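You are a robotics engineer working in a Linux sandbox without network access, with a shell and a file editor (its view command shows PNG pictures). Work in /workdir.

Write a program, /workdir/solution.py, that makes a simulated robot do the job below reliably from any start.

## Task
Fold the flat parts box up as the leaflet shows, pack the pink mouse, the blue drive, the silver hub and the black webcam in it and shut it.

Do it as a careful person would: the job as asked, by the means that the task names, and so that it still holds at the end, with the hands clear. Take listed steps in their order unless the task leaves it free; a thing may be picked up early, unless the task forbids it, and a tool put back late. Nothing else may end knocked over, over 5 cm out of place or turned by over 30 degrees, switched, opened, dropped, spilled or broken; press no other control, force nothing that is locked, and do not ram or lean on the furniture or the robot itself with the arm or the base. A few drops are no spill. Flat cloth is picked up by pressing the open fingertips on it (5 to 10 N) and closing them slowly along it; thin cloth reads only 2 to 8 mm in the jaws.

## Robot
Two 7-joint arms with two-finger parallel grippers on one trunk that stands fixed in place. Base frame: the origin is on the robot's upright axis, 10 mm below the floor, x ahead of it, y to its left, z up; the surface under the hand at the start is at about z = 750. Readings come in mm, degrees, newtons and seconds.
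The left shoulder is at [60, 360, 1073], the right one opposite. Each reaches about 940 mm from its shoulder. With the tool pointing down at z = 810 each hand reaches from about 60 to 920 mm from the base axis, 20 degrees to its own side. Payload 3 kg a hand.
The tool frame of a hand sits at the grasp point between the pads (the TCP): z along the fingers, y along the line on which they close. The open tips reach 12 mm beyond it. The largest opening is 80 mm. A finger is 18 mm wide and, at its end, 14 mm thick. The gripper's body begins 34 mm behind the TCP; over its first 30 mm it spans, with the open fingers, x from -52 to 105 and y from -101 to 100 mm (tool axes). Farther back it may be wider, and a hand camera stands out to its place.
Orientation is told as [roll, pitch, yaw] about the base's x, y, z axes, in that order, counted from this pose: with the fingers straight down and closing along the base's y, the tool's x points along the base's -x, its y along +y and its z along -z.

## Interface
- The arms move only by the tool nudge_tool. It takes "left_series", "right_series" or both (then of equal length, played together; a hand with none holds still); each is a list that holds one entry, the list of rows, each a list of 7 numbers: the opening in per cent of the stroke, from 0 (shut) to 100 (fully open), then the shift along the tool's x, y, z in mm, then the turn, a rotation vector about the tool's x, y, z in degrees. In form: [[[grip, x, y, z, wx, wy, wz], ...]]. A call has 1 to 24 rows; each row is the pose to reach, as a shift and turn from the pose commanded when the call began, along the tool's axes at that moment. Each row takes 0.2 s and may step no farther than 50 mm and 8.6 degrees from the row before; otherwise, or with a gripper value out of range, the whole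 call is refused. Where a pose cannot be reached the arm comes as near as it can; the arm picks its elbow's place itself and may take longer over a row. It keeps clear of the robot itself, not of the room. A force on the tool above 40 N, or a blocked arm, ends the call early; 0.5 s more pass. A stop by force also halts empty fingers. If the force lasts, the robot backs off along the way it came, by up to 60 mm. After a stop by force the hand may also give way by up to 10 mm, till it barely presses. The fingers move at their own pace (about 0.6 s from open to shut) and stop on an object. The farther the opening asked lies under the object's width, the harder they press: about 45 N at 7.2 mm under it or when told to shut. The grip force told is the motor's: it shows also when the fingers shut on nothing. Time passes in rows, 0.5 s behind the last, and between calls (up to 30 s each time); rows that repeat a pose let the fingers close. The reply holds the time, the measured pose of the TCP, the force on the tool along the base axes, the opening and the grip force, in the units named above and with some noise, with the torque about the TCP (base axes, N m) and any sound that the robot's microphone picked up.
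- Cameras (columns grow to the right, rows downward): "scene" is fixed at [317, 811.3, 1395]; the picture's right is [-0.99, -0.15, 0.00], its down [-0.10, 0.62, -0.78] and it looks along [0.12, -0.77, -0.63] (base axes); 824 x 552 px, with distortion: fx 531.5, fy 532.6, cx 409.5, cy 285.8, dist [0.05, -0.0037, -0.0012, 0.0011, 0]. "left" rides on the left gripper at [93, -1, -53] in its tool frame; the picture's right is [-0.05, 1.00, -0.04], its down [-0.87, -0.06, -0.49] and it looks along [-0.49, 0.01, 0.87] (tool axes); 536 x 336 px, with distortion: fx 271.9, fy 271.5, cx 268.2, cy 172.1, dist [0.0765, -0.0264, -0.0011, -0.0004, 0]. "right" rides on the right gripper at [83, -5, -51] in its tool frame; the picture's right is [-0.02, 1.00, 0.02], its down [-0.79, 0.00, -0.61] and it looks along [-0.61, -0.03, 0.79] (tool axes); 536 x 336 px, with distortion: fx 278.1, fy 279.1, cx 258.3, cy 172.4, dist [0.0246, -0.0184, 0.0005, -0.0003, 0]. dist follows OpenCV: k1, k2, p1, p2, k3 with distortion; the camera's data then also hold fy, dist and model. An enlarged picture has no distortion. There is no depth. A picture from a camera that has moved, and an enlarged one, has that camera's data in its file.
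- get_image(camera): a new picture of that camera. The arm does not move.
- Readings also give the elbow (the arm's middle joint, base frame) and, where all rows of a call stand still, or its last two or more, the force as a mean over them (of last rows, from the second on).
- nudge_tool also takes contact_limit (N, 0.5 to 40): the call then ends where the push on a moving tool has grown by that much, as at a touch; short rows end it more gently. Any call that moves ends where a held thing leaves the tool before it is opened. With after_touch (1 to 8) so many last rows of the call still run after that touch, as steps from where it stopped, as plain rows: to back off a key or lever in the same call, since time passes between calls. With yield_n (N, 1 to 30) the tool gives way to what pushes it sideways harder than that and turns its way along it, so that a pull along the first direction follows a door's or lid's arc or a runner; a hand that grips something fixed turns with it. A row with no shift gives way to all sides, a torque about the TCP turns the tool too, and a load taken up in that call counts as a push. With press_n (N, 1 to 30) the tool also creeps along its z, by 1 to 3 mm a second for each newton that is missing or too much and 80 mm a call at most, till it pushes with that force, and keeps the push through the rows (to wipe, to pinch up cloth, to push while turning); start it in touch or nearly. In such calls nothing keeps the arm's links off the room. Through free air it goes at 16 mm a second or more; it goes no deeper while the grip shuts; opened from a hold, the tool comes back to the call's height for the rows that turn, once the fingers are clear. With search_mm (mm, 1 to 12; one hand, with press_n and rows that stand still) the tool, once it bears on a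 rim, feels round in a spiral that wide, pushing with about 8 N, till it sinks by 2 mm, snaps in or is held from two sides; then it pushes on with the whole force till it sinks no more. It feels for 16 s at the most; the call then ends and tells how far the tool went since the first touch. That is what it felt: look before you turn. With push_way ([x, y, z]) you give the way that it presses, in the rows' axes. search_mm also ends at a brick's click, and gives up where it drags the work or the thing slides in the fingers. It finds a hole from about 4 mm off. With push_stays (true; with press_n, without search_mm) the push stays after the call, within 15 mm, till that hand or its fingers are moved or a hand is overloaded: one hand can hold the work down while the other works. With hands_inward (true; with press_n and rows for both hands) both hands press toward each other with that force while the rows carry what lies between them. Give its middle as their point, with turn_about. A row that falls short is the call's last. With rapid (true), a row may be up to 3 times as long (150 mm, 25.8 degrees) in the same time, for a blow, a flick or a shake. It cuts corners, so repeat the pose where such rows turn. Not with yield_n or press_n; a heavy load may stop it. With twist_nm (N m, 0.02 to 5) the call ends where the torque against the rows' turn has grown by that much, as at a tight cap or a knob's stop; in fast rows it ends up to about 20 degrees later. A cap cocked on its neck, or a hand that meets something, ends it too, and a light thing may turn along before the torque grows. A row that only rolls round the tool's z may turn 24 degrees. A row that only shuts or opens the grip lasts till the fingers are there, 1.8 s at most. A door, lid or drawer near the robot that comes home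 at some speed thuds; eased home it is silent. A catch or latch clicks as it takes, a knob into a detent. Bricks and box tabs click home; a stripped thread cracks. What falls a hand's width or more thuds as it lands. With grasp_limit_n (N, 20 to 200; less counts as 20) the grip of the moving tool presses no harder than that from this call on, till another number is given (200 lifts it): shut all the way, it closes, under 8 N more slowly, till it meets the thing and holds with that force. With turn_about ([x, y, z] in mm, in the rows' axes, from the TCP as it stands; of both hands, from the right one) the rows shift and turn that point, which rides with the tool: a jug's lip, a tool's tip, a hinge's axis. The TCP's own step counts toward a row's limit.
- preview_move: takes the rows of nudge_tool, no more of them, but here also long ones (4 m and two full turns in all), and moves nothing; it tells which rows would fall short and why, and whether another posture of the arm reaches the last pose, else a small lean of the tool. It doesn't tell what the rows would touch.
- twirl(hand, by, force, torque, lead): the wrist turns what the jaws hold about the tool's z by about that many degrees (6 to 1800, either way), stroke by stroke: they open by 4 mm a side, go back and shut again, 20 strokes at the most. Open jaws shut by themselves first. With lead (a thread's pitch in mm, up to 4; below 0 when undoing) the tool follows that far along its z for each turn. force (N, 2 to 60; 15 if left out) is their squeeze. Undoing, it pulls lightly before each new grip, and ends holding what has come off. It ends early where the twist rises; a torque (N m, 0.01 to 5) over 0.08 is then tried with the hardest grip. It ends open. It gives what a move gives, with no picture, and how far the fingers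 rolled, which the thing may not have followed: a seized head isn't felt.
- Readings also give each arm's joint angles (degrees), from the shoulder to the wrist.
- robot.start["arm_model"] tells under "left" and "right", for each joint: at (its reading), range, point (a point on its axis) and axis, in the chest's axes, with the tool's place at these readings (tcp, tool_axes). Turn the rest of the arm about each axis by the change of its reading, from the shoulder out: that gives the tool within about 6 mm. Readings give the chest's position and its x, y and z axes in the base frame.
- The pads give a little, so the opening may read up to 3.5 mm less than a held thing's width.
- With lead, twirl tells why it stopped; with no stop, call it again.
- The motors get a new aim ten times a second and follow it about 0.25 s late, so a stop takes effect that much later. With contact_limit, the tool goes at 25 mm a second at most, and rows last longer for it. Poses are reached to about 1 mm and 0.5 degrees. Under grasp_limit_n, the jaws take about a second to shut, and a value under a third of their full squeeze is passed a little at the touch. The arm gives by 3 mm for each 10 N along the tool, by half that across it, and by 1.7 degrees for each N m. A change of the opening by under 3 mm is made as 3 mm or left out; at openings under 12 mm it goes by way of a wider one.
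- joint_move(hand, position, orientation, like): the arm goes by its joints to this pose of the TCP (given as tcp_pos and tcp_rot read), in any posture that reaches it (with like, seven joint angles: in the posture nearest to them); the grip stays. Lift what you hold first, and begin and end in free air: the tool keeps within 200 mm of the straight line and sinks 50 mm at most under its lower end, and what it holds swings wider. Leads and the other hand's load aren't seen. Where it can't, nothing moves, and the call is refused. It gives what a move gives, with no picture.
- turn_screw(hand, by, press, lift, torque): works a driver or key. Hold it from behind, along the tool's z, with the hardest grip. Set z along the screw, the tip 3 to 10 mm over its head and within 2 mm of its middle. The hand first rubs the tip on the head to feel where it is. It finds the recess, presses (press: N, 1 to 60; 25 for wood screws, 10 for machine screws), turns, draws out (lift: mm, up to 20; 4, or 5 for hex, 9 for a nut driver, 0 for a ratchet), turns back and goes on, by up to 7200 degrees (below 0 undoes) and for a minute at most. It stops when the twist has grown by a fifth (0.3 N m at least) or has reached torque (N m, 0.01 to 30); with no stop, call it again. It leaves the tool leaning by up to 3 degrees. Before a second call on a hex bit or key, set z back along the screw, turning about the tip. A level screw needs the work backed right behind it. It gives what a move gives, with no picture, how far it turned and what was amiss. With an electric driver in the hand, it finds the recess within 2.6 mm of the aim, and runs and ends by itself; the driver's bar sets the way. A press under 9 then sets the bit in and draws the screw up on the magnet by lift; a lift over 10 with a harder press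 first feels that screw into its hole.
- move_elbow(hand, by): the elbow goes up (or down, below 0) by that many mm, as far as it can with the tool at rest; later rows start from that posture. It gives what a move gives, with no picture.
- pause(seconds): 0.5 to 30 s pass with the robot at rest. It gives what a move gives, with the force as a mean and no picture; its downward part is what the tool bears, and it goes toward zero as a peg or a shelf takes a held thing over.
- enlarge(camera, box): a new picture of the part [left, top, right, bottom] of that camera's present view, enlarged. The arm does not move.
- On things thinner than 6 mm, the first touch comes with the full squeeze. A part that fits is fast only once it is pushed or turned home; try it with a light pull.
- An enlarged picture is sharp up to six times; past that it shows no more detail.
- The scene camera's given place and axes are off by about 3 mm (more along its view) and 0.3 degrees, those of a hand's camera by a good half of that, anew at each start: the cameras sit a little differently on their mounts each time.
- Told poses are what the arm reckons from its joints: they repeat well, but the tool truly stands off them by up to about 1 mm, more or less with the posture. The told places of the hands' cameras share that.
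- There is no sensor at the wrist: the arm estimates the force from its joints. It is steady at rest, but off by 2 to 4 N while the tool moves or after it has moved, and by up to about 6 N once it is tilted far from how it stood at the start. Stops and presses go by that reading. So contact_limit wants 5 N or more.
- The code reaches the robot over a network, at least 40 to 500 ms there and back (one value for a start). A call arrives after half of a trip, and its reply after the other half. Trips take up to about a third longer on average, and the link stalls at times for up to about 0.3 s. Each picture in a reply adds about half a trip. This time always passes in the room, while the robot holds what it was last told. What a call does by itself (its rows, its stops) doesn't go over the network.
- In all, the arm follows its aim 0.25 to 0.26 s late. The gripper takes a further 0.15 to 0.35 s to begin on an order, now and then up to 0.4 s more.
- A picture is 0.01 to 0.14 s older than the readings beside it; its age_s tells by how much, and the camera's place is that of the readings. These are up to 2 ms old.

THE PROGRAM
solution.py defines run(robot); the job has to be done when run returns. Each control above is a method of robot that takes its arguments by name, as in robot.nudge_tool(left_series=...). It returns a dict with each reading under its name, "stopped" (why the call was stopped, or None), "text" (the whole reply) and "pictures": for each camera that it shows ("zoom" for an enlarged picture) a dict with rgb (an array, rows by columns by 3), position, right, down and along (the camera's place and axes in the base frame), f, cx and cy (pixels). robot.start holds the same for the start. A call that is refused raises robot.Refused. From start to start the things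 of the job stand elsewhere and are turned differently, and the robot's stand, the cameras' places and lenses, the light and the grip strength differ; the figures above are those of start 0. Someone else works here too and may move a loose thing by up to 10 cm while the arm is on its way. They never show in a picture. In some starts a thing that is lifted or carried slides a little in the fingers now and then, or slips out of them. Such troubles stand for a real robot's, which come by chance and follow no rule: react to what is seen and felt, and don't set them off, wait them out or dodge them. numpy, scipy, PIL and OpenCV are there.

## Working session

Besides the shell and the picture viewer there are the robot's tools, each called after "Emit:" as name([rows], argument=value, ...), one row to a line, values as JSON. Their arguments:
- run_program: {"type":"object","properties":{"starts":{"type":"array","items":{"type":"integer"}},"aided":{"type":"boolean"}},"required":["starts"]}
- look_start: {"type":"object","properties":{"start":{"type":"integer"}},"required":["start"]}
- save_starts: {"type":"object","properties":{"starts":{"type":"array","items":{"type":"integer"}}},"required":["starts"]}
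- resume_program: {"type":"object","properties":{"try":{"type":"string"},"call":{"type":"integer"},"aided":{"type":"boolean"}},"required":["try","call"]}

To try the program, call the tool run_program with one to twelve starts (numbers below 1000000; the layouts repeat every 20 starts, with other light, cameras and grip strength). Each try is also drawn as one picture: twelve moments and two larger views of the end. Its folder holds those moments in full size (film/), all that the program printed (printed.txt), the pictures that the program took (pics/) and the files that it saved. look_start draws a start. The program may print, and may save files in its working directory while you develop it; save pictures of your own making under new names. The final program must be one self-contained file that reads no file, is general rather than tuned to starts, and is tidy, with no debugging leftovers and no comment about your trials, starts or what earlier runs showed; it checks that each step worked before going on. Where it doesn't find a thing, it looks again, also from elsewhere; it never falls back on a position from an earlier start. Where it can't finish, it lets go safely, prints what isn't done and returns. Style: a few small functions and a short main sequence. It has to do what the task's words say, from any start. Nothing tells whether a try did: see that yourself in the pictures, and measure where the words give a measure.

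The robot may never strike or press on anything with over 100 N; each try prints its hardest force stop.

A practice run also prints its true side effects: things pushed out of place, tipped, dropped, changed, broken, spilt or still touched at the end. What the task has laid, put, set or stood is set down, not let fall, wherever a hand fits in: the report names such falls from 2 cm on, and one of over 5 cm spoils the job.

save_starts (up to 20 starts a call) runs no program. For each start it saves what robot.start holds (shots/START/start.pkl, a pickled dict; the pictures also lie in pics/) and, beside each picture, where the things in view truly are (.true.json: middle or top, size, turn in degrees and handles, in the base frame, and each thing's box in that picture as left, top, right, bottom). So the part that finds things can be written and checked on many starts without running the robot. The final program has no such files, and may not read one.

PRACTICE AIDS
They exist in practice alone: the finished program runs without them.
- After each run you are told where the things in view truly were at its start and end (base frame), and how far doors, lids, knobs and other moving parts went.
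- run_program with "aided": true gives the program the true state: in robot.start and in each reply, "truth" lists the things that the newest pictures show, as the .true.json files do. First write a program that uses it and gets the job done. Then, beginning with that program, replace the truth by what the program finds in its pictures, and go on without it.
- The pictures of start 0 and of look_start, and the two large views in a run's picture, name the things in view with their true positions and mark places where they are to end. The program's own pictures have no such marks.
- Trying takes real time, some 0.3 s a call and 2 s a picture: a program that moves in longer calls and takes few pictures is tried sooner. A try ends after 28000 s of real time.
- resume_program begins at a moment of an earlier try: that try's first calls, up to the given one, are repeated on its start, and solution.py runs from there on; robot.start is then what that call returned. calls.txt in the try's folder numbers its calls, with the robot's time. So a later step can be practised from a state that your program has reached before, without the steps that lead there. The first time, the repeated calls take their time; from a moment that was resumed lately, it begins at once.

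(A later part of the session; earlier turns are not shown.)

```bash
cd /workdir && cat src/10_geometry.py src/20_blank.py src/30_arm.py src/40_plan.py
```

```text
"""Fold the flat parts box, pack the four things in it and shut it.

Lengths are in mm and angles in degrees. The box frame has its origin on the table under the
middle of the box's floor, y toward the lid and z up.
"""
import re
from collections import namedtuple
from contextlib import suppress
from functools import cached_property
from itertools import cycle, islice, product, tee

import cv2
import numpy as np
from scipy import ndimage
from scipy.optimize import least_squares
from scipy.spatial.distance import cdist
from scipy.spatial.transform import Rotation


class Trouble(Exception):
    """A step did not work out."""


# ---------------------------------------------------------------- geometry

def vec(*values):
    return np.array(values, float)


X, Y, UP = np.eye(3)
TOOL_DOWN = np.diag([-1.0, 1.0, -1.0])
TIP, FINGER, OPEN = 12.0, 13.0, 80.0  # tips beyond the TCP, their thickness, widest opening
Pose = namedtuple("Pose", "p R gap")


def turn(axis, angle):
    return Rotation.from_rotvec(np.multiply.outer(angle, axis), degrees=True).as_matrix()


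def heading(angle):
    return vec(np.cos(np.radians(angle)), np.sin(np.radians(angle)), 0)


def azimuth(v):
    return np.degrees(np.arctan2(v[..., 1], v[..., 0]))


def half_turns_off(angle):
    """The angle, brought between -90 and 90 by half turns."""
    return (angle + 90) % 180 - 90


def norm(v):
    return np.linalg.norm(v, axis=-1)


def along(corners, spacing):
    """Points along the line through the corners."""
    corners = np.asarray(corners, float)
    return np.vstack([np.linspace(a, b, int(norm(b - a) / spacing) + 2)
                      for a, b in zip(corners, corners[1:])])


def square_grid(reach, spacing):
    steps = np.arange(-reach, reach + spacing / 2, spacing)
    return np.dstack(np.meshgrid(steps, steps, 0))


def box_distance(points, low, high):
    """Signed distance of points from an axis-aligned box."""
    out = np.maximum(np.subtract(low, points), np.subtract(points, high))
    return norm(np.maximum(out, 0)) + np.minimum(out.max(-1), 0)


def tool(camera, lean=0, toward=0):
    """Tool axes: fingers down, camera toward one azimuth, wrist leaning toward another."""
    return turn(heading(toward + 90), lean) @ turn(UP, camera - 180) @ TOOL_DOWN


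def tips(point, R, gap, side=None):
    """The pose with the middle of the fingertips at the point or, given a side (an azimuth),
    the gripping edge of the fingertip on that side."""
    y = 0 if side is None else gap / 2 * np.sign(R[:, 1] @ heading(side))
    return Pose(point - R @ vec(0, y, TIP), R, gap)


def finger_back(point, R, gap, side):
    """The pose with the outer edge of the fingertip on that side at the point."""
    return tips(point, R, gap + 2 * FINGER, side)._replace(gap=gap)


def tip_of(pose):
    return pose.p + TIP * pose.R[:, 2]


def shifted(pose, by):
    return pose._replace(p=pose.p + by)


def swung(pivot, axis, angle):
    """The frame that is turned about the line through the pivot."""
    R = turn(axis, angle)
    return Frame(pivot - R @ pivot, R=R)


class Frame:
    """A place with its axes."""

    def __init__(self, origin, yaw=0.0, R=None):
        self.origin, self.R = np.array(origin, float), turn(UP, yaw) if R is None else R
        self.yaw = azimuth(self.R[:, 0])

    def to_base(self, points):
        return np.asarray(points, float) @ self.R.T + self.origin

    def to_local(self, points):
        return (np.asarray(points, float) - self.origin) @ self.R

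    def place(self, pose):
        return Pose(self.to_base(pose.p), self.R @ pose.R, pose.gap)

    def relative(self, pose):
        return Pose(self.to_local(pose.p), self.R.T @ pose.R, pose.gap)

    def moved(self, x, y, yaw, z=0.0):
        return Frame(self.origin + (x, y, z), self.yaw + yaw)

    def distance(self, other, radius):
        """How far a point that far from the origin lies from its place in the other frame."""
        return norm(other.origin - self.origin) + radius * norm(other.R[:, 0] - self.R[:, 0])


# ---------------------------------------------------------------- the blank

CARD, WALL = 3.0, 45.0  # its thickness, and the height of the box's walls
Panel = namedtuple("Panel", "parent outward hinge outline")


def mirrored(half):
    return half + [(-x, y) for x, y in reversed(half)]


def cut_blank():
    """The panels as they lie flat: parent, azimuth away from it, place of the crease, outline."""
    panels = {
        "floor": Panel(None, 0, 0, mirrored([(101.5, -81.5), (101.5, 81.5)])),
        "front wall": Panel("floor", -90, 81.5, mirrored([(102.5, -126.5), (102.5, -81.5)])),
        "wall top": Panel("front wall", -90, 126.5, mirrored([(98.5, -133.3), (98.5, -126.5)])),
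        "inner wall": Panel("wall top", -90, 133.3, mirrored([(95.5, -175.3), (98.5, -133.3)])),
        "back wall": Panel("floor", 90, 81.5, mirrored([(101, 81.5), (101, 126.5)])),
        "lid": Panel("back wall", 90, 126.5, mirrored([(97.2, 126.5), (97.2, 279.3)])),
        "flap": Panel("lid", 90, 279.3, mirrored([(91.5, 279.3), (80, 315.5)])),
    }
    for side, sign, outward in (("right", 1, 0), ("left", -1, 180)):
        for name, parent, way, hinge, outline in (
            ("side", "floor", outward, 101.5,
             [(101.5, -78.3), (146.5, -78.3), (146.5, 78.3), (101.5, 78.3)]),
            ("back ear", f"{side} side", 90, 78.3,
             [(104, 78.3), (144.5, 78.3), (144.5, 110), (134.5, 130), (104, 130)]),
            ("front ear", f"{side} side", -90, 78.3,
             [(104, -136.5), (134, -136.5), (144, -116), (144, -78.3), (104, -78.3)]),
            ("wing", "lid", outward, 97.2,
             [(97.2, 131.5), (106, 134), (118, 146), (133.2, 172), (133.2, 258), (97.2, 272)]),
        ):
            panels[f"{side} {name}"] = Panel(parent, way, hinge,
                                             [(sign * x, y) for x, y in outline][::sign])
    return panels


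PANELS = cut_blank()
COVER = ("back wall", "lid", "left wing", "right wing", "flap")  # still free once the tray is locked


def panel_frame(name, angles):
    """The frame that takes the flat panel to its place at these crease angles."""
    frame = Frame((0, 0, 0))
    while (panel := PANELS[name]).parent:
        pivot = heading(panel.outward) * panel.hinge + UP * CARD / 2
        fold = swung(pivot, heading(panel.outward - 90), angles.get(name, 0))
        frame, name = Frame(fold.to_base(frame.origin), R=fold.R @ frame.R), panel.parent
    return frame


def folded(name, angles, points=None):
    """Where points of a panel (its outline if none are given) are at these crease angles."""
    if points is None:
        points = [(*corner, CARD / 2) for corner in PANELS[name].outline]
    return panel_frame(name, angles).to_base(points)


def sprung(angle):
    """About where a crease comes to rest after it was bent to that angle."""
    return 0.59 * (angle - 12)


def edges(angles, spacing=12):
    """Points along the edges of all panels."""
    outlines = [folded(name, angles) for name in PANELS]
    return np.vstack([along([*corners, corners[0]], spacing) for corners in outlines])


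def standing_edges(angles):
    points = edges(angles)
    return points[points[:, 2] > 2 * CARD]


def faces(angles):
    """The outlines of both faces of all panels."""
    both = [folded(name, angles, [(*corner, z) for z in (0, CARD) for corner in panel.outline])
            for name, panel in PANELS.items()]
    return [face for corners in both for face in np.split(corners, 2)]


# ---------------------------------------------------------------- the arms

HAND_BOXES = [((-22, -101, -60), (22, 101, -34)), ((-32, -101, -140), (32, 101, -60)),
              ((-52, -40, -80), (-20, 40, -40)), ((20, -12, -95), (80, 12, -55))]
FULL_GRIP = 200
FINGER_BOXES = [((-9, 0, -7), (9, FINGER, TIP)), ((-10, 4, -16), (10, 20, -7)),
                ((-11, 8, -34), (11, 26, -16))]


class Arm:
    """One arm: a model of its links, and the calls that move it. Poses are in the box frame."""

    def __init__(self, cell, name):
        start = cell.robot.start
        self.cell, self.robot, self.name = cell, cell.robot, name
        self.model = {key: np.array(value) for key, value in start["arm_model"][name].items()}
        self.chest = vec(*start["chest position"])
        self.shoulder = self.chest + self.model["point"][0]
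        self.sign = self.model["axis"][0][2]
        self.commanded = hand = cell.box.place(self.measured())
        self.camera = (start["pictures"][name]["position"] - hand.p) @ hand.R
        self.mount = np.zeros(7)  # the camera's error: shift, turn, and pixels lost at an edge
        self.white = None         # the table's colour in that camera

    @property
    def aim(self):
        return self.cell.box.relative(self.commanded)

    @aim.setter
    def aim(self, pose):
        self.commanded = self.cell.box.place(pose)

    def read(self, key):
        return np.array(self.cell.reply[f"{self.name}_{key}"], float)

    def measured(self):
        R = Rotation.from_euler("xyz", self.read("tcp_rot"), degrees=True).as_matrix() @ TOOL_DOWN
        return self.cell.box.relative(Pose(self.read("tcp_pos"), R, float(self.read("finger_gap"))))

    def force(self):
        return self.read("contact_force") @ self.cell.box.R

    def joints(self):
        return self.read("joint angles")

    def links(self, q):
        """Joint points, joint axes, tool place and tool axes for rows of joint angles."""
        R, shift, points, axes = np.tile(np.eye(3), (len(q), 1, 1)), self.chest, [], []
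        model = self.model
        for axis, point, angle in zip(model["axis"], model["point"], (q - model["at"]).T):
            points.append(R @ point + shift)
            axes.append(R @ axis)
            R = R @ turn(axis, angle)
            shift = points[-1] - R @ point
        return np.array(points), np.array(axes), R @ model["tcp"] + shift, R @ model["tool_axes"].T

    def solve(self, poses, swivel=0.0):
        """Joint angles for the poses, and the degrees to spare before a joint's limit."""
        p, R, _ = map(np.array, zip(*map(self.cell.box.place, poses)))
        q = np.tile(vec(0, 15, 0, 120, 0, 50, 0), (len(p), 1))
        bearing = azimuth(p - 200 * R[:, :, 2] - self.shoulder)
        q[:, 0], q[:, 2] = self.sign * bearing - 0.8 * swivel, swivel
        q[:, 6] = self.sign * (bearing - azimuth(R[:, :, 0]) + 180)
        liked = q.copy()
        for pull in [0.6] * 9 + [0] * 3:
            points, axes, at, now = self.links(q)
            error = np.hstack([(p - at) / 300, np.cross(now, R, axis=1).sum(2) / 2])[..., None]
            J = np.dstack([np.cross(axes, at - points) / 300, axes]).transpose(1, 2, 0)
            Jt = J.transpose(0, 2, 1)
            step = np.radians((liked - q) * (0, 0, pull, 0, pull, 0, 0))[..., None]
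            step = (step + Jt @ np.linalg.solve(J @ Jt + 1e-4 * np.eye(6), error - J @ step))[..., 0]
            q += np.degrees(step / np.maximum(1, 2 * np.abs(step).max(1, keepdims=True)))
        q[:, 6] = (q[:, 6] + 225) % 360 - 225
        low, high = self.model["range"].T
        low = np.maximum(low, (-180, -180, -180, 35, -180, -180, -360))  # the elbow stays bent
        spare = np.minimum(q - low, high - q).min(1)
        return q, np.where(norm(error[..., 0]) < 0.003, spare, -90)

    def balls(self, q):
        """The arm as balls (centres, radii): first its foot, last its hand."""
        (_, shoulder, _, elbow, wrist, _, flange), axes, p, R = self.links(np.atleast_2d(q))
        x, y, z = R.transpose(2, 0, 1)
        upper, fore, inward = self.sign * axes[[2, 4, 5]]
        balls = [(shoulder - UP * d, r) for d, r in ((290, 90), (200, 68), (120, 64))]
        balls += [(shoulder + axes[1] * d, 62) for d in (-60, 60)]
        balls += [(shoulder + upper * d, 60) for d in (130, 235)]
        balls += [(elbow + axes[3] * d, 58) for d in (-55, 55)]
        balls += [(wrist - fore * d + inward * s, r) for d, s, r in (
            (295, 0, 58), (220, 0, 58), (175, 45, 45), (130, 72, 35), (90, 82, 35), (50, 88, 36),
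            (0, 82, 50), (0, 35, 50), (0, -5, 50))]
        balls += [(flange - z * d, 48) for d in (145, 107, 71, 35)]
        balls += [(p - z * d + y * s, r) for d, r in ((120, 30), (88, 34), (58, 27))
                  for s in (-77, -38, 0, 38, 77)]
        balls += [(p - z * 62 - x * 28 + y * s, 27) for s in (-25, 25)]
        balls += [(p - z * 140 - y * 62 * self.sign, 28), (p + R @ (self.camera - (3, 0, 8)), 26)]
        return np.stack([ball[0] for ball in balls], 1), vec(*[ball[1] for ball in balls])

    def clearance(self, pose, q, card, things):
        """How far the hand and the forearm stay from points on the card and on things,
        and the fingers from the latter."""
        points = np.vstack([card, things, UP * 1e4])
        local = (points - pose.p) @ pose.R
        boxes = HAND_BOXES + [(self.camera - (22, 18, 26), self.camera + (15, 18, 10))]
        gaps = [box_distance(local, *box).min() for box in boxes]
        local[:, 1] = np.abs(local[:, 1]) - pose.gap / 2
        gaps += [box_distance(local[len(card):], *box).min() for box in FINGER_BOXES]
        centres, radii = self.balls(q)
        return min(*gaps, (cdist(self.cell.box.to_base(points), centres[0]) - radii)[:, :22].min())

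    def jump(self, pose, q):
        """Go to the pose by the joints."""
        p, R, _ = self.cell.box.place(pose)
        angles = Rotation.from_matrix(R @ TOOL_DOWN).as_euler("xyz", degrees=True)
        try:
            self.cell.reply = self.robot.joint_move(hand=self.name, position=p.tolist(),
                                                    orientation=angles.tolist(), like=q.tolist())
        except self.robot.Refused as refusal:
            raise Trouble(f"the {self.name} arm finds no way: {refusal}") from None
        self.aim = pose._replace(gap=self.aim.gap)
        self.check()

    def move(self, *poses, step=30, settle=0, loaded=False, **options):
        """Go through the poses in straight lines, at most step mm a row. Card that gives way in
        the fingers stops the robot as a lost load does; if it is still there, the move goes on."""
        path = [self.aim]
        for pose in poses:
            last = path[-1]
            swing = Rotation.from_matrix(last.R.T @ pose.R).as_rotvec(degrees=True)
            count = int(max(norm(pose.p - last.p) / step, norm(swing) / 6)) + 1
            path += [Pose(last.p + (pose.p - last.p) * t, last.R @ turn(swing, t), pose.gap)
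                     for t in np.arange(1, count + 1) / count]
        path = path[1:] + path[-1:] * settle
        while path:
            part, path, (p, R, _) = path[:24], path[24:], self.aim
            rows = vec(*[(np.clip(100 * pose.gap / OPEN, 0, 100), *(pose.p - p) @ R,
                          *Rotation.from_matrix(R.T @ pose.R).as_rotvec(degrees=True)) for pose in part])
            self.cell.reply = self.robot.nudge_tool(**{f"{self.name}_series": [rows.tolist()]}, **options)
            self.aim = part[-1]
            gave_way = re.search(r"row (\d+).*left the tool", self.cell.reply["stopped"] or "")
            if gave_way and not loaded and self.measured().gap > 1:
                self.sync()
                path = part[int(gave_way[1]) - 1:] + path
            else:
                self.check()

    def check(self):
        reply = self.cell.reply
        if reply["stopped"] or "out of reach" in reply["text"]:
            self.sync()
            raise Trouble(f"the {self.name} arm {reply['stopped'] or 'does not reach'}")

    def sync(self):
        """Take the measured pose as the commanded one; right after a stop and in free air."""
        self.aim = self.measured()._replace(gap=self.aim.gap)

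    def grip(self, gap, **options):
        self.move(self.aim._replace(gap=gap), settle=1, **options)

    def lower(self, height, step):
        """Lower the fingertips to that height, or till something is felt."""
        with suppress(Trouble):
            self.move(shifted(self.aim, UP * (height - tip_of(self.aim)[2])), step=step, contact_limit=7)

    def press(self, way, force, *poses, **options):
        """Push that way with that force while going through the poses."""
        self.move(*poses, press_n=force, push_way=(way @ self.aim.R).tolist(), **options)

    def drag(self, shift):
        """Press on what lies under the fingertips and slide it by that shift."""
        self.press(-UP, 10, settle=6)
        self.press(-UP, 10, shifted(self.aim, shift), step=3)

    def back_off(self, *shifts, step=20):
        """Leave a contact by these shifts, one after the other."""
        self.move(*[shifted(self.aim, by) for by in np.cumsum(shifts, 0)], step=step)
        self.sync()


# ---------------------------------------------------------------- keeping clear

LEAFLET_HALF, LEAFLET_HEIGHT, LEAFLET_SLOPE = 210.0, 265.0, 62.0
ARM_MARGIN, LEAFLET_MARGIN, AMPLE = 22.0, 6.0, 20.0
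VIEW_HEIGHT = 230.0
SWIVELS = vec(0, -30, 30, -55, 55)

# A way to do something: poses to go through, the card's edges at each of them (or at all of
# them), and what else tells this way from the others.
Way = namedtuple("Way", "arm poses card how", defaults=(None, None))


class Cell:
    """The two arms and what is known about the table."""

    def __init__(self, robot):
        self.robot, self.reply = robot, robot.start
        self.box = Frame((0, 0, 745))             # the plain table frame until the box is found
        self.angles = dict.fromkeys(PANELS, 0.0)  # how far each panel is folded
        self.leaflet = Frame((1e4, 0, 0))         # the middle of its foot, with x pointing into it
        self.things = {}                          # frames of the loose things
        self.table = None                         # on its near edge, with x pointing into it
        self.arms = self.left, self.right = Arm(self, "left"), Arm(self, "right")

    def other(self, arm):
        return self.right if arm is self.left else self.left


def leaflet_distance(cell, points):
    x, y, z = np.moveaxis(cell.leaflet.to_local(points), -1, 0)
    cos, sin, _ = heading(LEAFLET_SLOPE)
    face = np.maximum.reduce([z * cos - x * sin, z - LEAFLET_HEIGHT, -x])
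    beside = np.abs(y) - LEAFLET_HALF
    return np.where(beside > 0, np.hypot(np.maximum(face, 0), beside), face)


def room(cell, arm, q, others):
    """For rows of joint angles, the mm to spare from the leaflet, the table, the arm's own
    foot and the other arm in those postures."""
    (centres, radii), (theirs, their_radii) = arm.balls(q), cell.other(arm).balls(others)
    apart = np.min([(cdist(centres.reshape(-1, 3), balls) - their_radii).min(1) for balls in theirs], 0)
    spare = [leaflet_distance(cell, centres) - radii - LEAFLET_MARGIN,
             2 * (centres[:, 3:22, 2] - radii[3:22] - cell.box.origin[2]),
             apart.reshape(len(centres), -1) - radii - ARM_MARGIN]
    spare += [norm(centres[:, 15:] - centres[:, [k]]) - radii[15:] - radii[k] - 10 for k in range(5)]
    return np.min([part.min(1) for part in spare], 0)


def roomy(cell, arm, pose, swivel):
    """The pose or, where it is too tight for a move by the joints, one beside it."""
    shifts = square_grid(80, 40).reshape(-1, 3)
    q, spare = arm.solve([shifted(pose, by) for by in shifts], swivel)
    spare = np.minimum(room(cell, arm, q, cell.other(arm).joints()), 10 * spare)
    return shifted(pose, shifts[np.argmax(spare.clip(max=AMPLE) - norm(shifts) / 40)])


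def travel(cell, arm, pose, swivel=0.0):
    """Take the hand through free air to the pose: by the joints, and in tight places straight."""
    if room(cell, arm, arm.joints(), cell.other(arm).joints()) < AMPLE:
        arm.move(roomy(cell, arm, arm.aim, arm.joints()[2]))
    swing_to(cell, arm, roomy(cell, arm, pose, swivel), swivel)
    if norm(arm.aim.p - pose.p) > 1:
        arm.move(pose._replace(gap=arm.aim.gap), settle=1)


def swing_to(cell, arm, pose, swivel):
    """Go to the pose by the joints, by a detour if the direct way is tight."""
    start, end = arm.joints(), arm.solve([pose], swivel)[0][0]
    lowest = cell.box.origin[2] + min(arm.aim.p[2], pose.p[2]) - 12

    def spare_along(a, b):
        t = np.linspace(0, 1, 13)[:, None, None]
        path = (a * (1 - t) + b * t).reshape(-1, 7)
        return np.minimum(room(cell, arm, path, cell.other(arm).joints()),
                          2 * (arm.links(path)[2][:, 2] - lowest)).reshape(13, -1)

    direct = spare_along(start, end)
    enough = min(direct[0, 0], direct[-1, 0], AMPLE) - 3
    if direct.min() < enough:
        detours = [Pose(p + vec(dx, -arm.sign * dy, dz) @ cell.box.R, cell.box.R.T @ R, pose.gap)
                   for p, R in product((arm.aim.p, pose.p), arm.links(np.linspace(start, end, 5))[3])
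                   for dx, dy, dz in product((-80, 0, 80), (0, 70, 160), (20, 110))]
        via, spare = arm.solve(detours)
        spare = np.min([spare_along(start, via).min(0), spare_along(via, end).min(0), 3 * spare], 0)
        best = np.argmax(np.minimum(spare, enough) - (norm(via - start) + norm(via - end)) / 200)
        if max(spare[best], direct.min()) < min(enough, -8):
            raise Trouble(f"the {arm.name} arm has no clear way")
        if spare[best] > direct.min():
            arm.jump(detours[best], via[best])
    arm.jump(pose, end)


def safe_height(cell):
    """The height at which the fingertips pass over the card and see it well."""
    return standing_edges(cell.angles)[:, 2].max(initial=70) + 40


def rise(cell, arm, height=None):
    """Lift the fingertips straight up to a safe height."""
    missing = (height or safe_height(cell)) - tip_of(arm.measured())[2]
    if missing > 3:
        arm.back_off(UP * missing)


def let_go(cell, arm):
    if arm.aim.gap < 32:
        arm.grip(max(32, arm.measured().gap + 8))
    while arm.read("grip_force") > 2 and arm.aim.gap < OPEN:
        arm.grip(min(arm.aim.gap + 12, OPEN))
    rise(cell, arm)


def withdraw(cell):
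    """Open and lift both hands, whatever they were doing."""
    for arm in cell.arms[::-1]:
        with suppress(Trouble):
            let_go(cell, arm)


def overhead(cell, arm, x, y, height):
    """The pose over a place in the base frame, with the camera looking away from the robot."""
    return tips(cell.box.to_local((x, y, cell.box.origin[2] + height)), tool(180 - cell.box.yaw),
                arm.aim.gap)


def parking(cell, arm):
    return overhead(cell, arm, 440, -arm.sign * 520, 280)


def stand_by(cell, arm):
    """Take the arm to its own side, out of the other one's way."""
    if norm(parking(cell, arm).p - arm.aim.p) > 30:
        rise(cell, arm)
        travel(cell, arm, parking(cell, arm))


def hovering(cell, pose):
    return shifted(pose, UP * max(0, safe_height(cell) - tip_of(pose)[2]))


def upright(pose, height=0):
    """The pose with the fingers straight down over the same point, at least that high."""
    x, y, z = tip_of(pose)
    return tips(vec(x, y, max(z, height)), tool(azimuth(pose.R[:, 0])), pose.gap)


def rate(cell, way, alone, things, helper):
    """How well the arm goes that way (-inf: not at all), with the best swivel of its elbow and
    the pose to begin from."""
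    arm, other, above = way.arm, cell.other(way.arm), hovering(cell, way.poses[0])
    others = other.solve([parking(cell, other)])[0] if alone else other.joints()
    path = [upright(above, VIEW_HEIGHT), upright(above)] * alone + [above, *way.poses]
    q, spare = arm.solve(path * len(SWIVELS), np.repeat(SWIVELS, len(path)))
    spare = np.minimum(room(cell, arm, q, others), 3 * (spare - 2)).reshape(len(SWIVELS), -1).min(1)
    q = q.reshape(len(SWIVELS), -1, 7)
    spare = np.minimum(spare.clip(max=AMPLE), 85 - np.abs(np.diff(q, axis=1)).max((1, 2)))
    cards = way.card or [standing_edges(cell.angles)]
    for k in np.flatnonzero(spare > -8):
        spare[k] = min(spare[k], 4 * min(map(arm.clearance, way.poses, q[k, -len(way.poses):],
                                             cycle(cards), cycle([things]))))
    scores = np.where(spare > -8, spare - np.abs(SWIVELS) / 12, -np.inf)
    if helper:
        theirs, _ = other.solve([hovering(cell, helper[0]), *helper])
        scores += np.minimum(room(cell, arm, q[:, -len(way.poses)], theirs[0]),
                             room(cell, arm, q[:, -1], theirs[1:])).clip(max=5)
    return scores.max(), SWIVELS[np.argmax(scores)], path[0]


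def reach(cell, ways, alone=True, touching=None, helper=()):
    """Choose one of the ways, of equal ones the first, and take its hand over its first pose.
    Unless the other hand is needed where it is, that one makes room. Helper tells poses that
    the other hand is to take while this one stays at the way's end."""
    things = cell.box.to_local(thing_points(cell, but=touching))
    if touching:
        walls = (standing_edges(cell.angles) + square_grid(4, 8)[:, :, None]).reshape(-1, 3)
        things = np.vstack([things, walls, walls * (1, 1, 0.25)])
    scores, swivels, begins = zip(*[rate(cell, way, alone, things, helper) for way in ways])
    for k in np.argsort(np.linspace(0, 8, len(ways)) - scores)[:np.isfinite(scores).sum()]:
        if alone:
            stand_by(cell, cell.other(ways[k].arm))
        rise(cell, ways[k].arm)
        with suppress(Trouble):
            travel(cell, ways[k].arm, begins[k], swivels[k])
            return ways[k]
    raise Trouble("no hand finds room")


def descend(cell, arm, pose):
    """Come down to the pose from over it, with the fingers set before, feeling for what is in the way."""
    arm.move(hovering(cell, pose))
    arm.grip(pose.gap)
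    arm.move(shifted(pose, UP * max(25, WALL + 10 - tip_of(pose)[2])), step=20)
    arm.move(pose, step=8, contact_limit=12)
```

```bash
cd /workdir && cat src/45_sight.py src/46_things.py src/50_look.py
```

```text
# ---------------------------------------------------------------- pictures

CARD_BROWN = 0.22
MOUNT_SPREAD = vec(1, 1, 2, 0.12, 0.12, 0.12, 0.5)


class View:
    """A picture of a hand's camera, without distortion, and where it was taken from."""

    def __init__(self, arm):
        picture = arm.robot.get_image(camera=arm.name)["pictures"][arm.name]
        self.arm = arm
        self.K = vec((picture["f"], 0, picture["cx"]),
                     (0, picture.get("fy", picture["f"]), picture["cy"]), (0, 0, 1))
        self.told = Frame(picture["position"],
                          R=vec(picture["right"], picture["down"], picture["along"]).T)
        self.mount(arm.mount)
        rgb, dist = np.float32(picture["rgb"]), np.float32(picture.get("dist", np.zeros(5)))
        self.colour = np.log(cv2.undistort(cv2.GaussianBlur(rgb, (0, 0), 1), self.K, dist) + 6)
        self.seen = np.uint8(cv2.undistort(np.ones(rgb.shape[:2]), self.K, dist) > 0.99)
        self.mask_robot()
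        if arm.white is None:
            arm.white = self.table_colour()

    def mask_robot(self):
        hand, other = self.arm.cell.box.place(self.arm.measured()), self.arm.cell.other(self.arm)
        for sign in (-1, 1):
            finger = [(x, sign * (hand.gap / 2 + y), z) for x in (-14, 14)
                      for y, z in ((-4, 16), (18, 16), (31, -30), (-4, -30))]
            pixels = np.int32(self.project(hand.p + finger @ hand.R.T))
            cv2.fillConvexPoly(self.seen, cv2.convexHull(pixels), 0)
        centres, radii = other.balls(other.joints())
        centres = self.camera.to_local(centres[0])
        grazing = np.sqrt(np.maximum(norm(centres) ** 2 - (radii + 6) ** 2, 1))
        self.seen[(self.rays @ centres.T > grazing).any(2)] = 0

    def table_colour(self):
        table = (650, 0, self.arm.cell.box.origin[2]) + square_grid(220, 5) * (1, 2, 1)
        colours = np.dstack([self.sample(part * self.seen, table) for part in cv2.split(self.colour)])
        return np.median(colours[(np.ptp(colours, axis=2) < 0.25) & (colours[..., 1] > 4)], 0)

    def mount(self, error):
        """Correct the camera's told place by a shift and a turn along its own axes."""
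        self.camera = Frame(self.told.to_base(error[:3]), R=self.told.R @ turn(error[3:6], 1))

    def project(self, points):
        rays = self.camera.to_local(points) @ self.K.T
        return rays[..., :2] / np.maximum(rays[..., 2:], 1)

    def sample(self, layer, points, outside=0):
        rows_columns = np.moveaxis(self.project(points), -1, 0)[::-1]
        return ndimage.map_coordinates(layer, rows_columns, float, order=1, cval=outside)

    @cached_property
    def rays(self):
        """The direction of each pixel in the camera's axes."""
        rays = np.dstack([*np.indices(self.seen.shape)[::-1], np.ones(self.seen.shape)])
        rays = rays @ np.linalg.inv(self.K).T
        return rays / norm(rays)[..., None]

    @cached_property
    def tint(self):
        """Brightness, red over green and green over blue, as logarithms against the table."""
        red, green, blue = np.moveaxis(self.colour - self.arm.white, -1, 0)
        return green, red - green, green - blue

    @cached_property
    def card(self):
        """1 where the picture shows card, -1 where it shows something else, 0 where nothing."""
        _, reddish, yellowish = self.tint
        brown = reddish + yellowish - 2 * np.maximum(reddish - yellowish - 0.1, 0)
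        return np.where(cv2.medianBlur(np.float32(brown), 5) > CARD_BROWN, 1, -1) * self.seen

    @cached_property
    def off_card(self):
        """The signed distance in pixels from the edge of the card."""
        outside, inside = (ndimage.distance_transform_edt(part) for part in (self.card < 1, self.card > -1))
        return cv2.GaussianBlur(outside - inside + self.card / 2, (0, 0), 1)


def covered(eye, outlines, points):
    """Which points lie, seen from the eye, within one of the convex outlines."""
    within = np.zeros(len(points), bool)
    for rays in (corners - eye for corners in outlines):
        walls = np.cross(rays, np.roll(rays, -1, 0))
        within |= ((points - eye) @ walls.T * (walls @ rays.mean(0)) > 0).all(1)
    return within


def silhouette(eye, outlines, spacing):
    """Points on the silhouette of the outlines, as mixtures of their corners, and the ways
    outward from them."""
    corners, mixtures, ways = np.vstack(outlines), [], []
    for own in np.split(np.eye(len(corners)), np.cumsum(list(map(len, outlines[:-1])))):
        for a, b in zip(own, np.roll(own, -1, 0)):
            edge, spoke = (b - a) @ corners, (a - own.mean(0)) @ corners
            way, count = spoke - edge * (spoke @ edge) / (edge @ edge), int(norm(edge) / spacing) + 1
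            mixtures += [a + (b - a) * (k + 0.5) / count for k in range(count)]
            ways += [way / norm(way)] * count
    points, ways = mixtures @ corners, np.array(ways)
    free = ~(covered(eye, outlines, points + 0.2 * ways) | covered(eye, outlines, points + 6 * ways))
    return np.array(mixtures)[free], ways[free]


def search(views, outlines, frame, reach, swing):
    """The place within that reach and swing where the outlines best match the card in view."""
    rims = [silhouette(frame.to_local(view.camera.origin), outlines, 25) for view in views]
    while reach > 4:
        steps, band = np.linspace(-reach, reach, 31 if reach > 40 else 9), np.clip(reach / 2, 4, 14)
        shifts = vec(*product(steps, steps, [0]))
        yaws = np.linspace(-swing, swing, max(7, int(swing / 6) * 2 + 1))
        scores = -np.add.outer(np.abs(yaws) * 3, norm(shifts)) / 1000
        for (k, yaw), (view, (mixtures, ways)) in product(enumerate(yaws), zip(views, rims)):
            points = mixtures @ np.vstack(outlines)
            inner, outer = (view.sample(view.card, frame.moved(0, 0, yaw).to_base(points + by * ways)
                                        + shifts[:, None]) for by in (-band, band))
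            scores[k] += (np.maximum(inner, 0) * np.maximum(-outer, 0) + np.minimum(inner, 0) / 2).sum(1)
        k, n = np.unravel_index(scores.argmax(), scores.shape)
        frame = frame.moved(*shifts[n, :2], yaws[k])
        reach, swing = 1.3 * (steps[1] - steps[0]), 1.3 * (yaws[1] - yaws[0])
    return frame


def misfit(view, outlines, frame):
    """A function that tells, for outlines and a frame near the given ones, by how many pixels
    the points of the silhouette miss the card's edge."""
    def points(shape, place):
        return mixtures @ place.to_base(np.vstack(shape))

    mixtures, _ = silhouette(frame.to_local(view.camera.origin), outlines, 5)
    well_seen = cv2.erode(view.seen, np.ones((13, 13)), borderValue=0)
    mixtures = mixtures[view.sample(well_seen, points(outlines, frame)) > 0.5]
    return lambda *near: view.sample(view.off_card, points(*near), 9) - view.arm.mount[6]


def locate(views, outlines, frame, reach, swing):
    """The frame nearby that fits best, and the share of the silhouette that then fits."""
    frame = search(views, outlines, frame, reach, swing)
    misses = [misfit(view, outlines, frame) for view in views]
    result = least_squares(
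        lambda x: np.concatenate([x / (8, 8, 3), *[miss(outlines, frame.moved(*x)) for miss in misses]]),
        np.zeros(3), loss="cauchy")
    return frame.moved(*result.x), np.sum(np.abs(result.fun[3:]) < 2 + reach / 60) / max(len(result.fun), 60)


def coverage(view, outlines, frame):
    """The pixels of card, less the other pixels, within the outlines."""
    within = np.zeros_like(view.seen)
    for corners in outlines:
        cv2.fillConvexPoly(within, np.int32(8 * view.project(frame.to_base(corners))), 1, shift=3)
    return view.card[within > 0].sum()


def gauge(views, frame, angles, name, candidates):
    """Of these angles for a crease, the one that the pictures speak for."""
    def merit(angle):
        outlines = faces({**angles, name: angle})
        return sum(coverage(view, outlines, frame) for view in views) - 3 * abs(angle - angles[name])

    return max([angles[name], *candidates], key=merit)


def refine(views, frame, angles, names):
    """The box's frame and those crease angles fitted finely, and the share that then fits."""
    def changed(x):
        return {**angles, **{name: angles[name] + by for name, by in zip(names, x[3:])}}

    def residuals(x):
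        outlines = faces(changed(x))
        return np.concatenate([x / spread, *[miss(outlines, frame.moved(*x[:3])) for miss in misses]])

    misses, spread = [misfit(view, faces(angles), frame) for view in views], [8, 8, 3] + [3] * len(names)
    result = least_squares(residuals, np.zeros(len(spread)), loss="cauchy", ftol=1e-3, max_nfev=25)
    return frame.moved(*result.x[:3]), changed(result.x), np.mean(np.abs(result.fun) < 2)


def match_box(views, frame, angles, loose):
    """Fit the box to the views from a place and crease angles that are about right, except for
    those of the loose panels."""
    def fit_from(place):
        guess = dict(angles)
        for name in loose:
            guess[name] = gauge(views, place, guess, name, range(-44 if "ear" in name else 0, 98, 4))
        for name in free:
            nearby = guess[name] + vec(-14, -8, -3, 3, 8, 14)
            guess[name] = min(gauge(views, place, guess, name, nearby), 98)
        return refine(views, *refine(views, place, guess, free)[:2], free)

    free = [name for name in (COVER if angles["inner wall"] else PANELS) if angles[name] or name in loose]
    return max(map(fit_from, (frame, search(views, faces(angles), frame, 40, 8))), key=lambda fit: fit[2])


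def calibrate(cell, views):
    """Fit the flat blank's place and both cameras' mounts to pictures from several sides."""
    blank = faces({})
    misses = [misfit(view, blank, cell.box) for view in views]

    def residuals(x):
        cell.left.mount, cell.right.mount = mounts = x[3:].reshape(2, -1)
        for view in views:
            view.mount(view.arm.mount)
        return np.concatenate([*mounts / MOUNT_SPREAD, *[miss(blank, cell.box.moved(*x[:3])) for miss in misses]])

    x = np.zeros(17)
    for loss in ("soft_l1", "cauchy"):
        x = least_squares(residuals, x, loss=loss, max_nfev=40).x
    if np.mean(np.abs(residuals(x)) < 2) < 0.7:
        raise Trouble("the blank's pictures do not agree")
    cell.box = cell.box.moved(*x[:3])


# ---------------------------------------------------------------- the loose things

def paleness(view):
    """How much a grey pixel stands out from the shadow or the card around it."""
    bright, reddish, yellowish = view.tint
    grey = (np.hypot(reddish, yellowish) < 0.14) * (bright > -0.6) * np.float32(view.seen)
    spread = 14 * view.K[0, 0] / view.arm.cell.box.to_local(view.camera.origin)[2]
    around, weight = (ndimage.gaussian_filter(part, spread) for part in (bright * grey, grey + 1e-3))
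    return grey * (25 * (bright - around / weight) + ndimage.binary_fill_holes(view.card > 0))


# How a thing looks: the level at which it is matched, how much a pixel is like it, and its shape
# within a window (half sizes). A thing that has fallen may show its other side.
Looks = namedtuple("Looks", "level likeness shape window")
Kind = namedtuple("Kind", "size place looks other_side", defaults=[None])
THINGS = {
    "pink mouse": Kind(
        vec(92, 54, 31), Frame((-50, -20, CARD), 133),
        Looks(14, lambda view: 3 * (view.tint[1] - view.tint[2]) - 0.3,
             lambda x, y: np.hypot(x / 46, y / 27) < 1, (58, 39))),
    "blue drive": Kind(
        vec(75, 45, 17), Frame((-21, 48, CARD), 0),
        Looks(9, lambda view: ndimage.binary_fill_holes(view.tint[1] + view.tint[2] < -0.26),
             lambda x, y: (x < 40) & (y < 24), (52, 35))),
    "silver hub": Kind(  # known by its row of four dark ports
        vec(88, 30, 18), Frame((56, 24, CARD), 117),
        Looks(18, lambda view: 1.5 * ndimage.black_tophat(view.colour[..., 0], 15),
             lambda x, y: (x < 36) & (np.abs(x % 19 - 9.5) < 3.5) & (y < 7), (40, 12)),
        Looks(22, paleness, lambda x, y: (x < 46) & (y < 12), (54, 20))),
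    "black webcam": Kind(
        vec(72, 31, 26), Frame((21, -25, CARD), 134),
        Looks(13, lambda view: -2 * (view.colour - view.arm.white).max(2) - 0.9,
             lambda x, y: (x < 39) & (y < 16), (54, 32))),
}
LIKE_ENOUGH = 0.75


def thing_points(cell, but=None):
    """Points on the tops of the loose things."""
    grid = square_grid(1, 0.25) * 0.54 + 1.08 * UP
    tops = [frame.to_base(grid * THINGS[name].size) for name, frame in cell.things.items() if name != but]
    return np.reshape(tops, (-1, 3))


def spot(view, looks, around, reach):
    """Where, within that reach of a point, the picture shows a thing with those looks, or None."""
    grid, patch = around + square_grid(reach + 60, 2), square_grid(60, 2)
    likeness = np.clip(looks.likeness(view), 0.0, 1.0) * (view.card < 0)
    likeness = view.sample(likeness, grid + UP * looks.level)
    blobs, _ = ndimage.label(likeness > 0.3)
    too_long = [False] + [max(blobs[part].shape) > 75 for part in ndimage.find_objects(blobs)]
    likeness[np.array(too_long)[blobs]] = 0
    ripple = np.indices(likeness.shape).sum(0) % 2 * 0.06  # keeps faint marks from matching
    picture, best = np.float32(ndimage.gaussian_filter(likeness, 1) + ripple), (LIKE_ENOUGH, None)
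    for yaw in range(0, 180, 3):
        x, y, _ = np.moveaxis(np.abs(Frame((0, 0, 0), yaw).to_local(patch)), -1, 0)
        window = np.float32((x < looks.window[0]) & (y < looks.window[1]))
        pattern = ndimage.gaussian_filter(np.float32(looks.shape(x, y)), 1.2)
        scores = cv2.matchTemplate(picture, pattern, cv2.TM_CCOEFF_NORMED, mask=window)
        _, score, _, (column, row) = cv2.minMaxLoc(scores)
        if score > best[0]:
            best = score, Frame(grid[row + len(patch) // 2, column + len(patch) // 2], yaw)
    return best[1]


# ---------------------------------------------------------------- looking

LOOKOUTS = [(350, -200), (350, 200), (560, -150), (560, 200), (400, -20), (420, -380)]
LOOKOUT_HEIGHT = 330
LEAFLET_DRAWINGS = [  # its brown drawings, as (along the foot, up the slope)
    [(156, 45), (104, 89), (44, 60), (98, 17)], [(-75, 80), (-128, 80), (-128, 17), (-75, 17)],
    [(-106, 135), (-147, 170), (-198, 147), (-157, 114)]]


def lookouts(cell):
    """Pictures of the table from one place after another."""
    for x, y in LOOKOUTS:
        arm = cell.left if y > 0 else cell.right
        reach(cell, [Way(arm, [overhead(cell, arm, x, y, LOOKOUT_HEIGHT)])])
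        yield View(arm)


def find_outlines(name, views, outlines, guess, swing):
    """Look for the outlines in more and more of the views."""
    seen = [next(views)]
    for view in views:
        seen.append(view)
        frame, share = locate(seen, outlines, guess, 260, swing)
        if share > 0.5:
            return frame
    raise Trouble(f"the {name} is nowhere to be seen")


def find_box(cell, views):
    guess = Frame((540, 150, cell.box.origin[2]))
    cell.box = find_outlines("box", views, faces(cell.angles), guess, 90)


def find_leaflet(cell, views):
    cos, sin, _ = heading(LEAFLET_SLOPE)
    drawings = [vec(*[(up * cos, y, up * sin) for y, up in corners]) for corners in LEAFLET_DRAWINGS]
    cell.leaflet = find_outlines("leaflet", views, drawings, Frame((780, 100, cell.box.origin[2])), 40)


def sighting(cell, name, view, around, reach):
    """Where the view shows the thing, or None. Its other side only counts near its last place."""
    kind = THINGS[name]
    frame = spot(view, kind.looks, around, reach)
    if not frame and kind.other_side and name in cell.things:
        frame = spot(view, kind.other_side, cell.things[name].origin, 70)
    return frame if frame and leaflet_distance(cell, frame.origin + UP * 20) > 0 else None


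def find_thing(cell, name, views):
    """Look for the thing till two views agree on its place; failing that, the first one counts."""
    found = []
    for view in views:
        if frame := sighting(cell, name, view, vec(580, 0, cell.box.origin[2]), 420):
            agreeing = [earlier for earlier in found if earlier.distance(frame, 0) < 20]
            found = agreeing or found + [frame]
            if agreeing:
                break
    if not found:
        raise Trouble(f"the {name} is nowhere to be seen")
    cell.things[name] = found[0]


def track(cell, name, views):
    """Find the thing again in the views; failing that, from elsewhere. Tells whether they show it."""
    last = cell.things[name]
    for view in views:
        if frame := sighting(cell, name, view, last.origin, 120):
            cell.things[name] = Frame(frame.origin, last.yaw + half_turns_off(frame.yaw - last.yaw))
            return True
    find_thing(cell, name, lookouts(cell))
    return False


def find_table_edge(cell, views):
    """The line on the robot's side of the box that has table on one side and not on the other."""
    def tints(view, points):
        return np.dstack([view.sample(np.where(view.seen, part, np.nan), points, np.nan)
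                          for part in view.tint]) / (0.25, 0.06, 0.06)

    def scores(yaw):
        lines = middles[:, None] + np.outer(np.arange(-450, 450, 8), heading(yaw + 90))
        for view in views:
            inner, outer = (np.mean([tints(view, lines + side * by * heading(yaw)) for by in (4, 8)], 0)
                            for side in (1, -1))
            telling = (norm(inner) < 1.3) & (outer[..., 1:].sum(2) < 4)
            yield np.where(telling, np.clip(norm(inner - outer) - 0.4, 0, 0.6), 0).sum(1)

    middles = cell.box.origin - np.outer(np.arange(80, cell.box.origin[0] - 230, 4), X)
    yaws = np.arange(-24, 25)
    k, n = np.unravel_index(np.argmax([sum(scores(yaw)) for yaw in yaws]), (len(yaws), len(middles)))
    cell.table = Frame(middles[n], yaws[k])


def feel_table(cell):
    """Find the table's height by touching the blank."""
    arm, (near,), *_ = reach(cell, [Way(cell.left, [tips(UP * 24, tool(camera), 40)])
                                    for camera in (90, 180)])
    arm.move(near, step=20)
    arm.lower(-14, step=1.7)
    arm.press(-UP, 9, settle=15)
    if arm.force()[2] < 5:
        raise Trouble("the table is not to be felt")
    cell.box = cell.box.moved(0, 0, 0, tip_of(arm.measured())[2] - CARD)


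def views_of_blank(cell):
    for arm, middle, cameras in ((cell.left, (0, 60, 230), (0, 90, 180, -90)),
                                 (cell.right, (0, -20, 230), (180, -90, 0))):
        for camera in cameras:
            with suppress(Trouble):
                reach(cell, [Way(arm, [tips(middle + back * heading(camera), tool(camera), OPEN)])
                             for back in (80, 0)])
                yield View(arm)


def survey(cell):
    """Find the blank, the leaflet and the things."""
    for arm in cell.arms:
        rise(cell, arm, LOOKOUT_HEIGHT)
    views = iter(tee(lookouts(cell), 5 + len(THINGS)))
    find_box(cell, next(views))
    find_leaflet(cell, next(views))
    feel_table(cell)
    find_box(cell, next(views))
    find_leaflet(cell, next(views))
    around = [*islice(next(views), 2), *views_of_blank(cell)]
    calibrate(cell, around)
    find_table_edge(cell, around)
    for name in THINGS:
        find_thing(cell, name, next(views))


def views_over(cell, way):
    """Pictures from high over the way's first pose, where the hand is, and from nearer to it."""
    high = View(way.arm)
    way.arm.move(upright(hovering(cell, way.poses[0])), settle=1)
    return [View(way.arm), high]


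def look(cell, views, *loose):
    """Find the box again in the views, with its crease angles; failing that, from elsewhere.
    Tells whether it is about where it was expected."""
    expected = cell.box
    frame, angles, share = match_box(views, expected, cell.angles, loose)
    if share < 0.55:
        find_box(cell, lookouts(cell))
        return False
    cell.box, cell.angles = frame, angles
    return expected.distance(frame, 150) < 20


def approach(cell, ways, *loose, helper=()):
    """Like reach, with a look at the box from over the first pose."""
    for _ in range(4):
        way = reach(cell, ways, helper=helper)
        if look(cell, views_over(cell, way), *loose):
            return way
    raise Trouble("the box is not where it seemed")


def confirm(cell, arm, name, least):
    """See that the panel stays folded by at least that angle."""
    panel = PANELS[name]
    middle = folded(name, cell.angles).mean(0) * (1, 1, 0) + UP * safe_height(cell)
    ways = [Way(hand, [tips(middle, tool(panel.outward + by), OPEN)])
            for hand, by in product((arm, cell.other(arm)), (90, -90))]
    approach(cell, ways, name)
    if cell.angles[name] < least:
        raise Trouble(f"the {name} springs back")
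```

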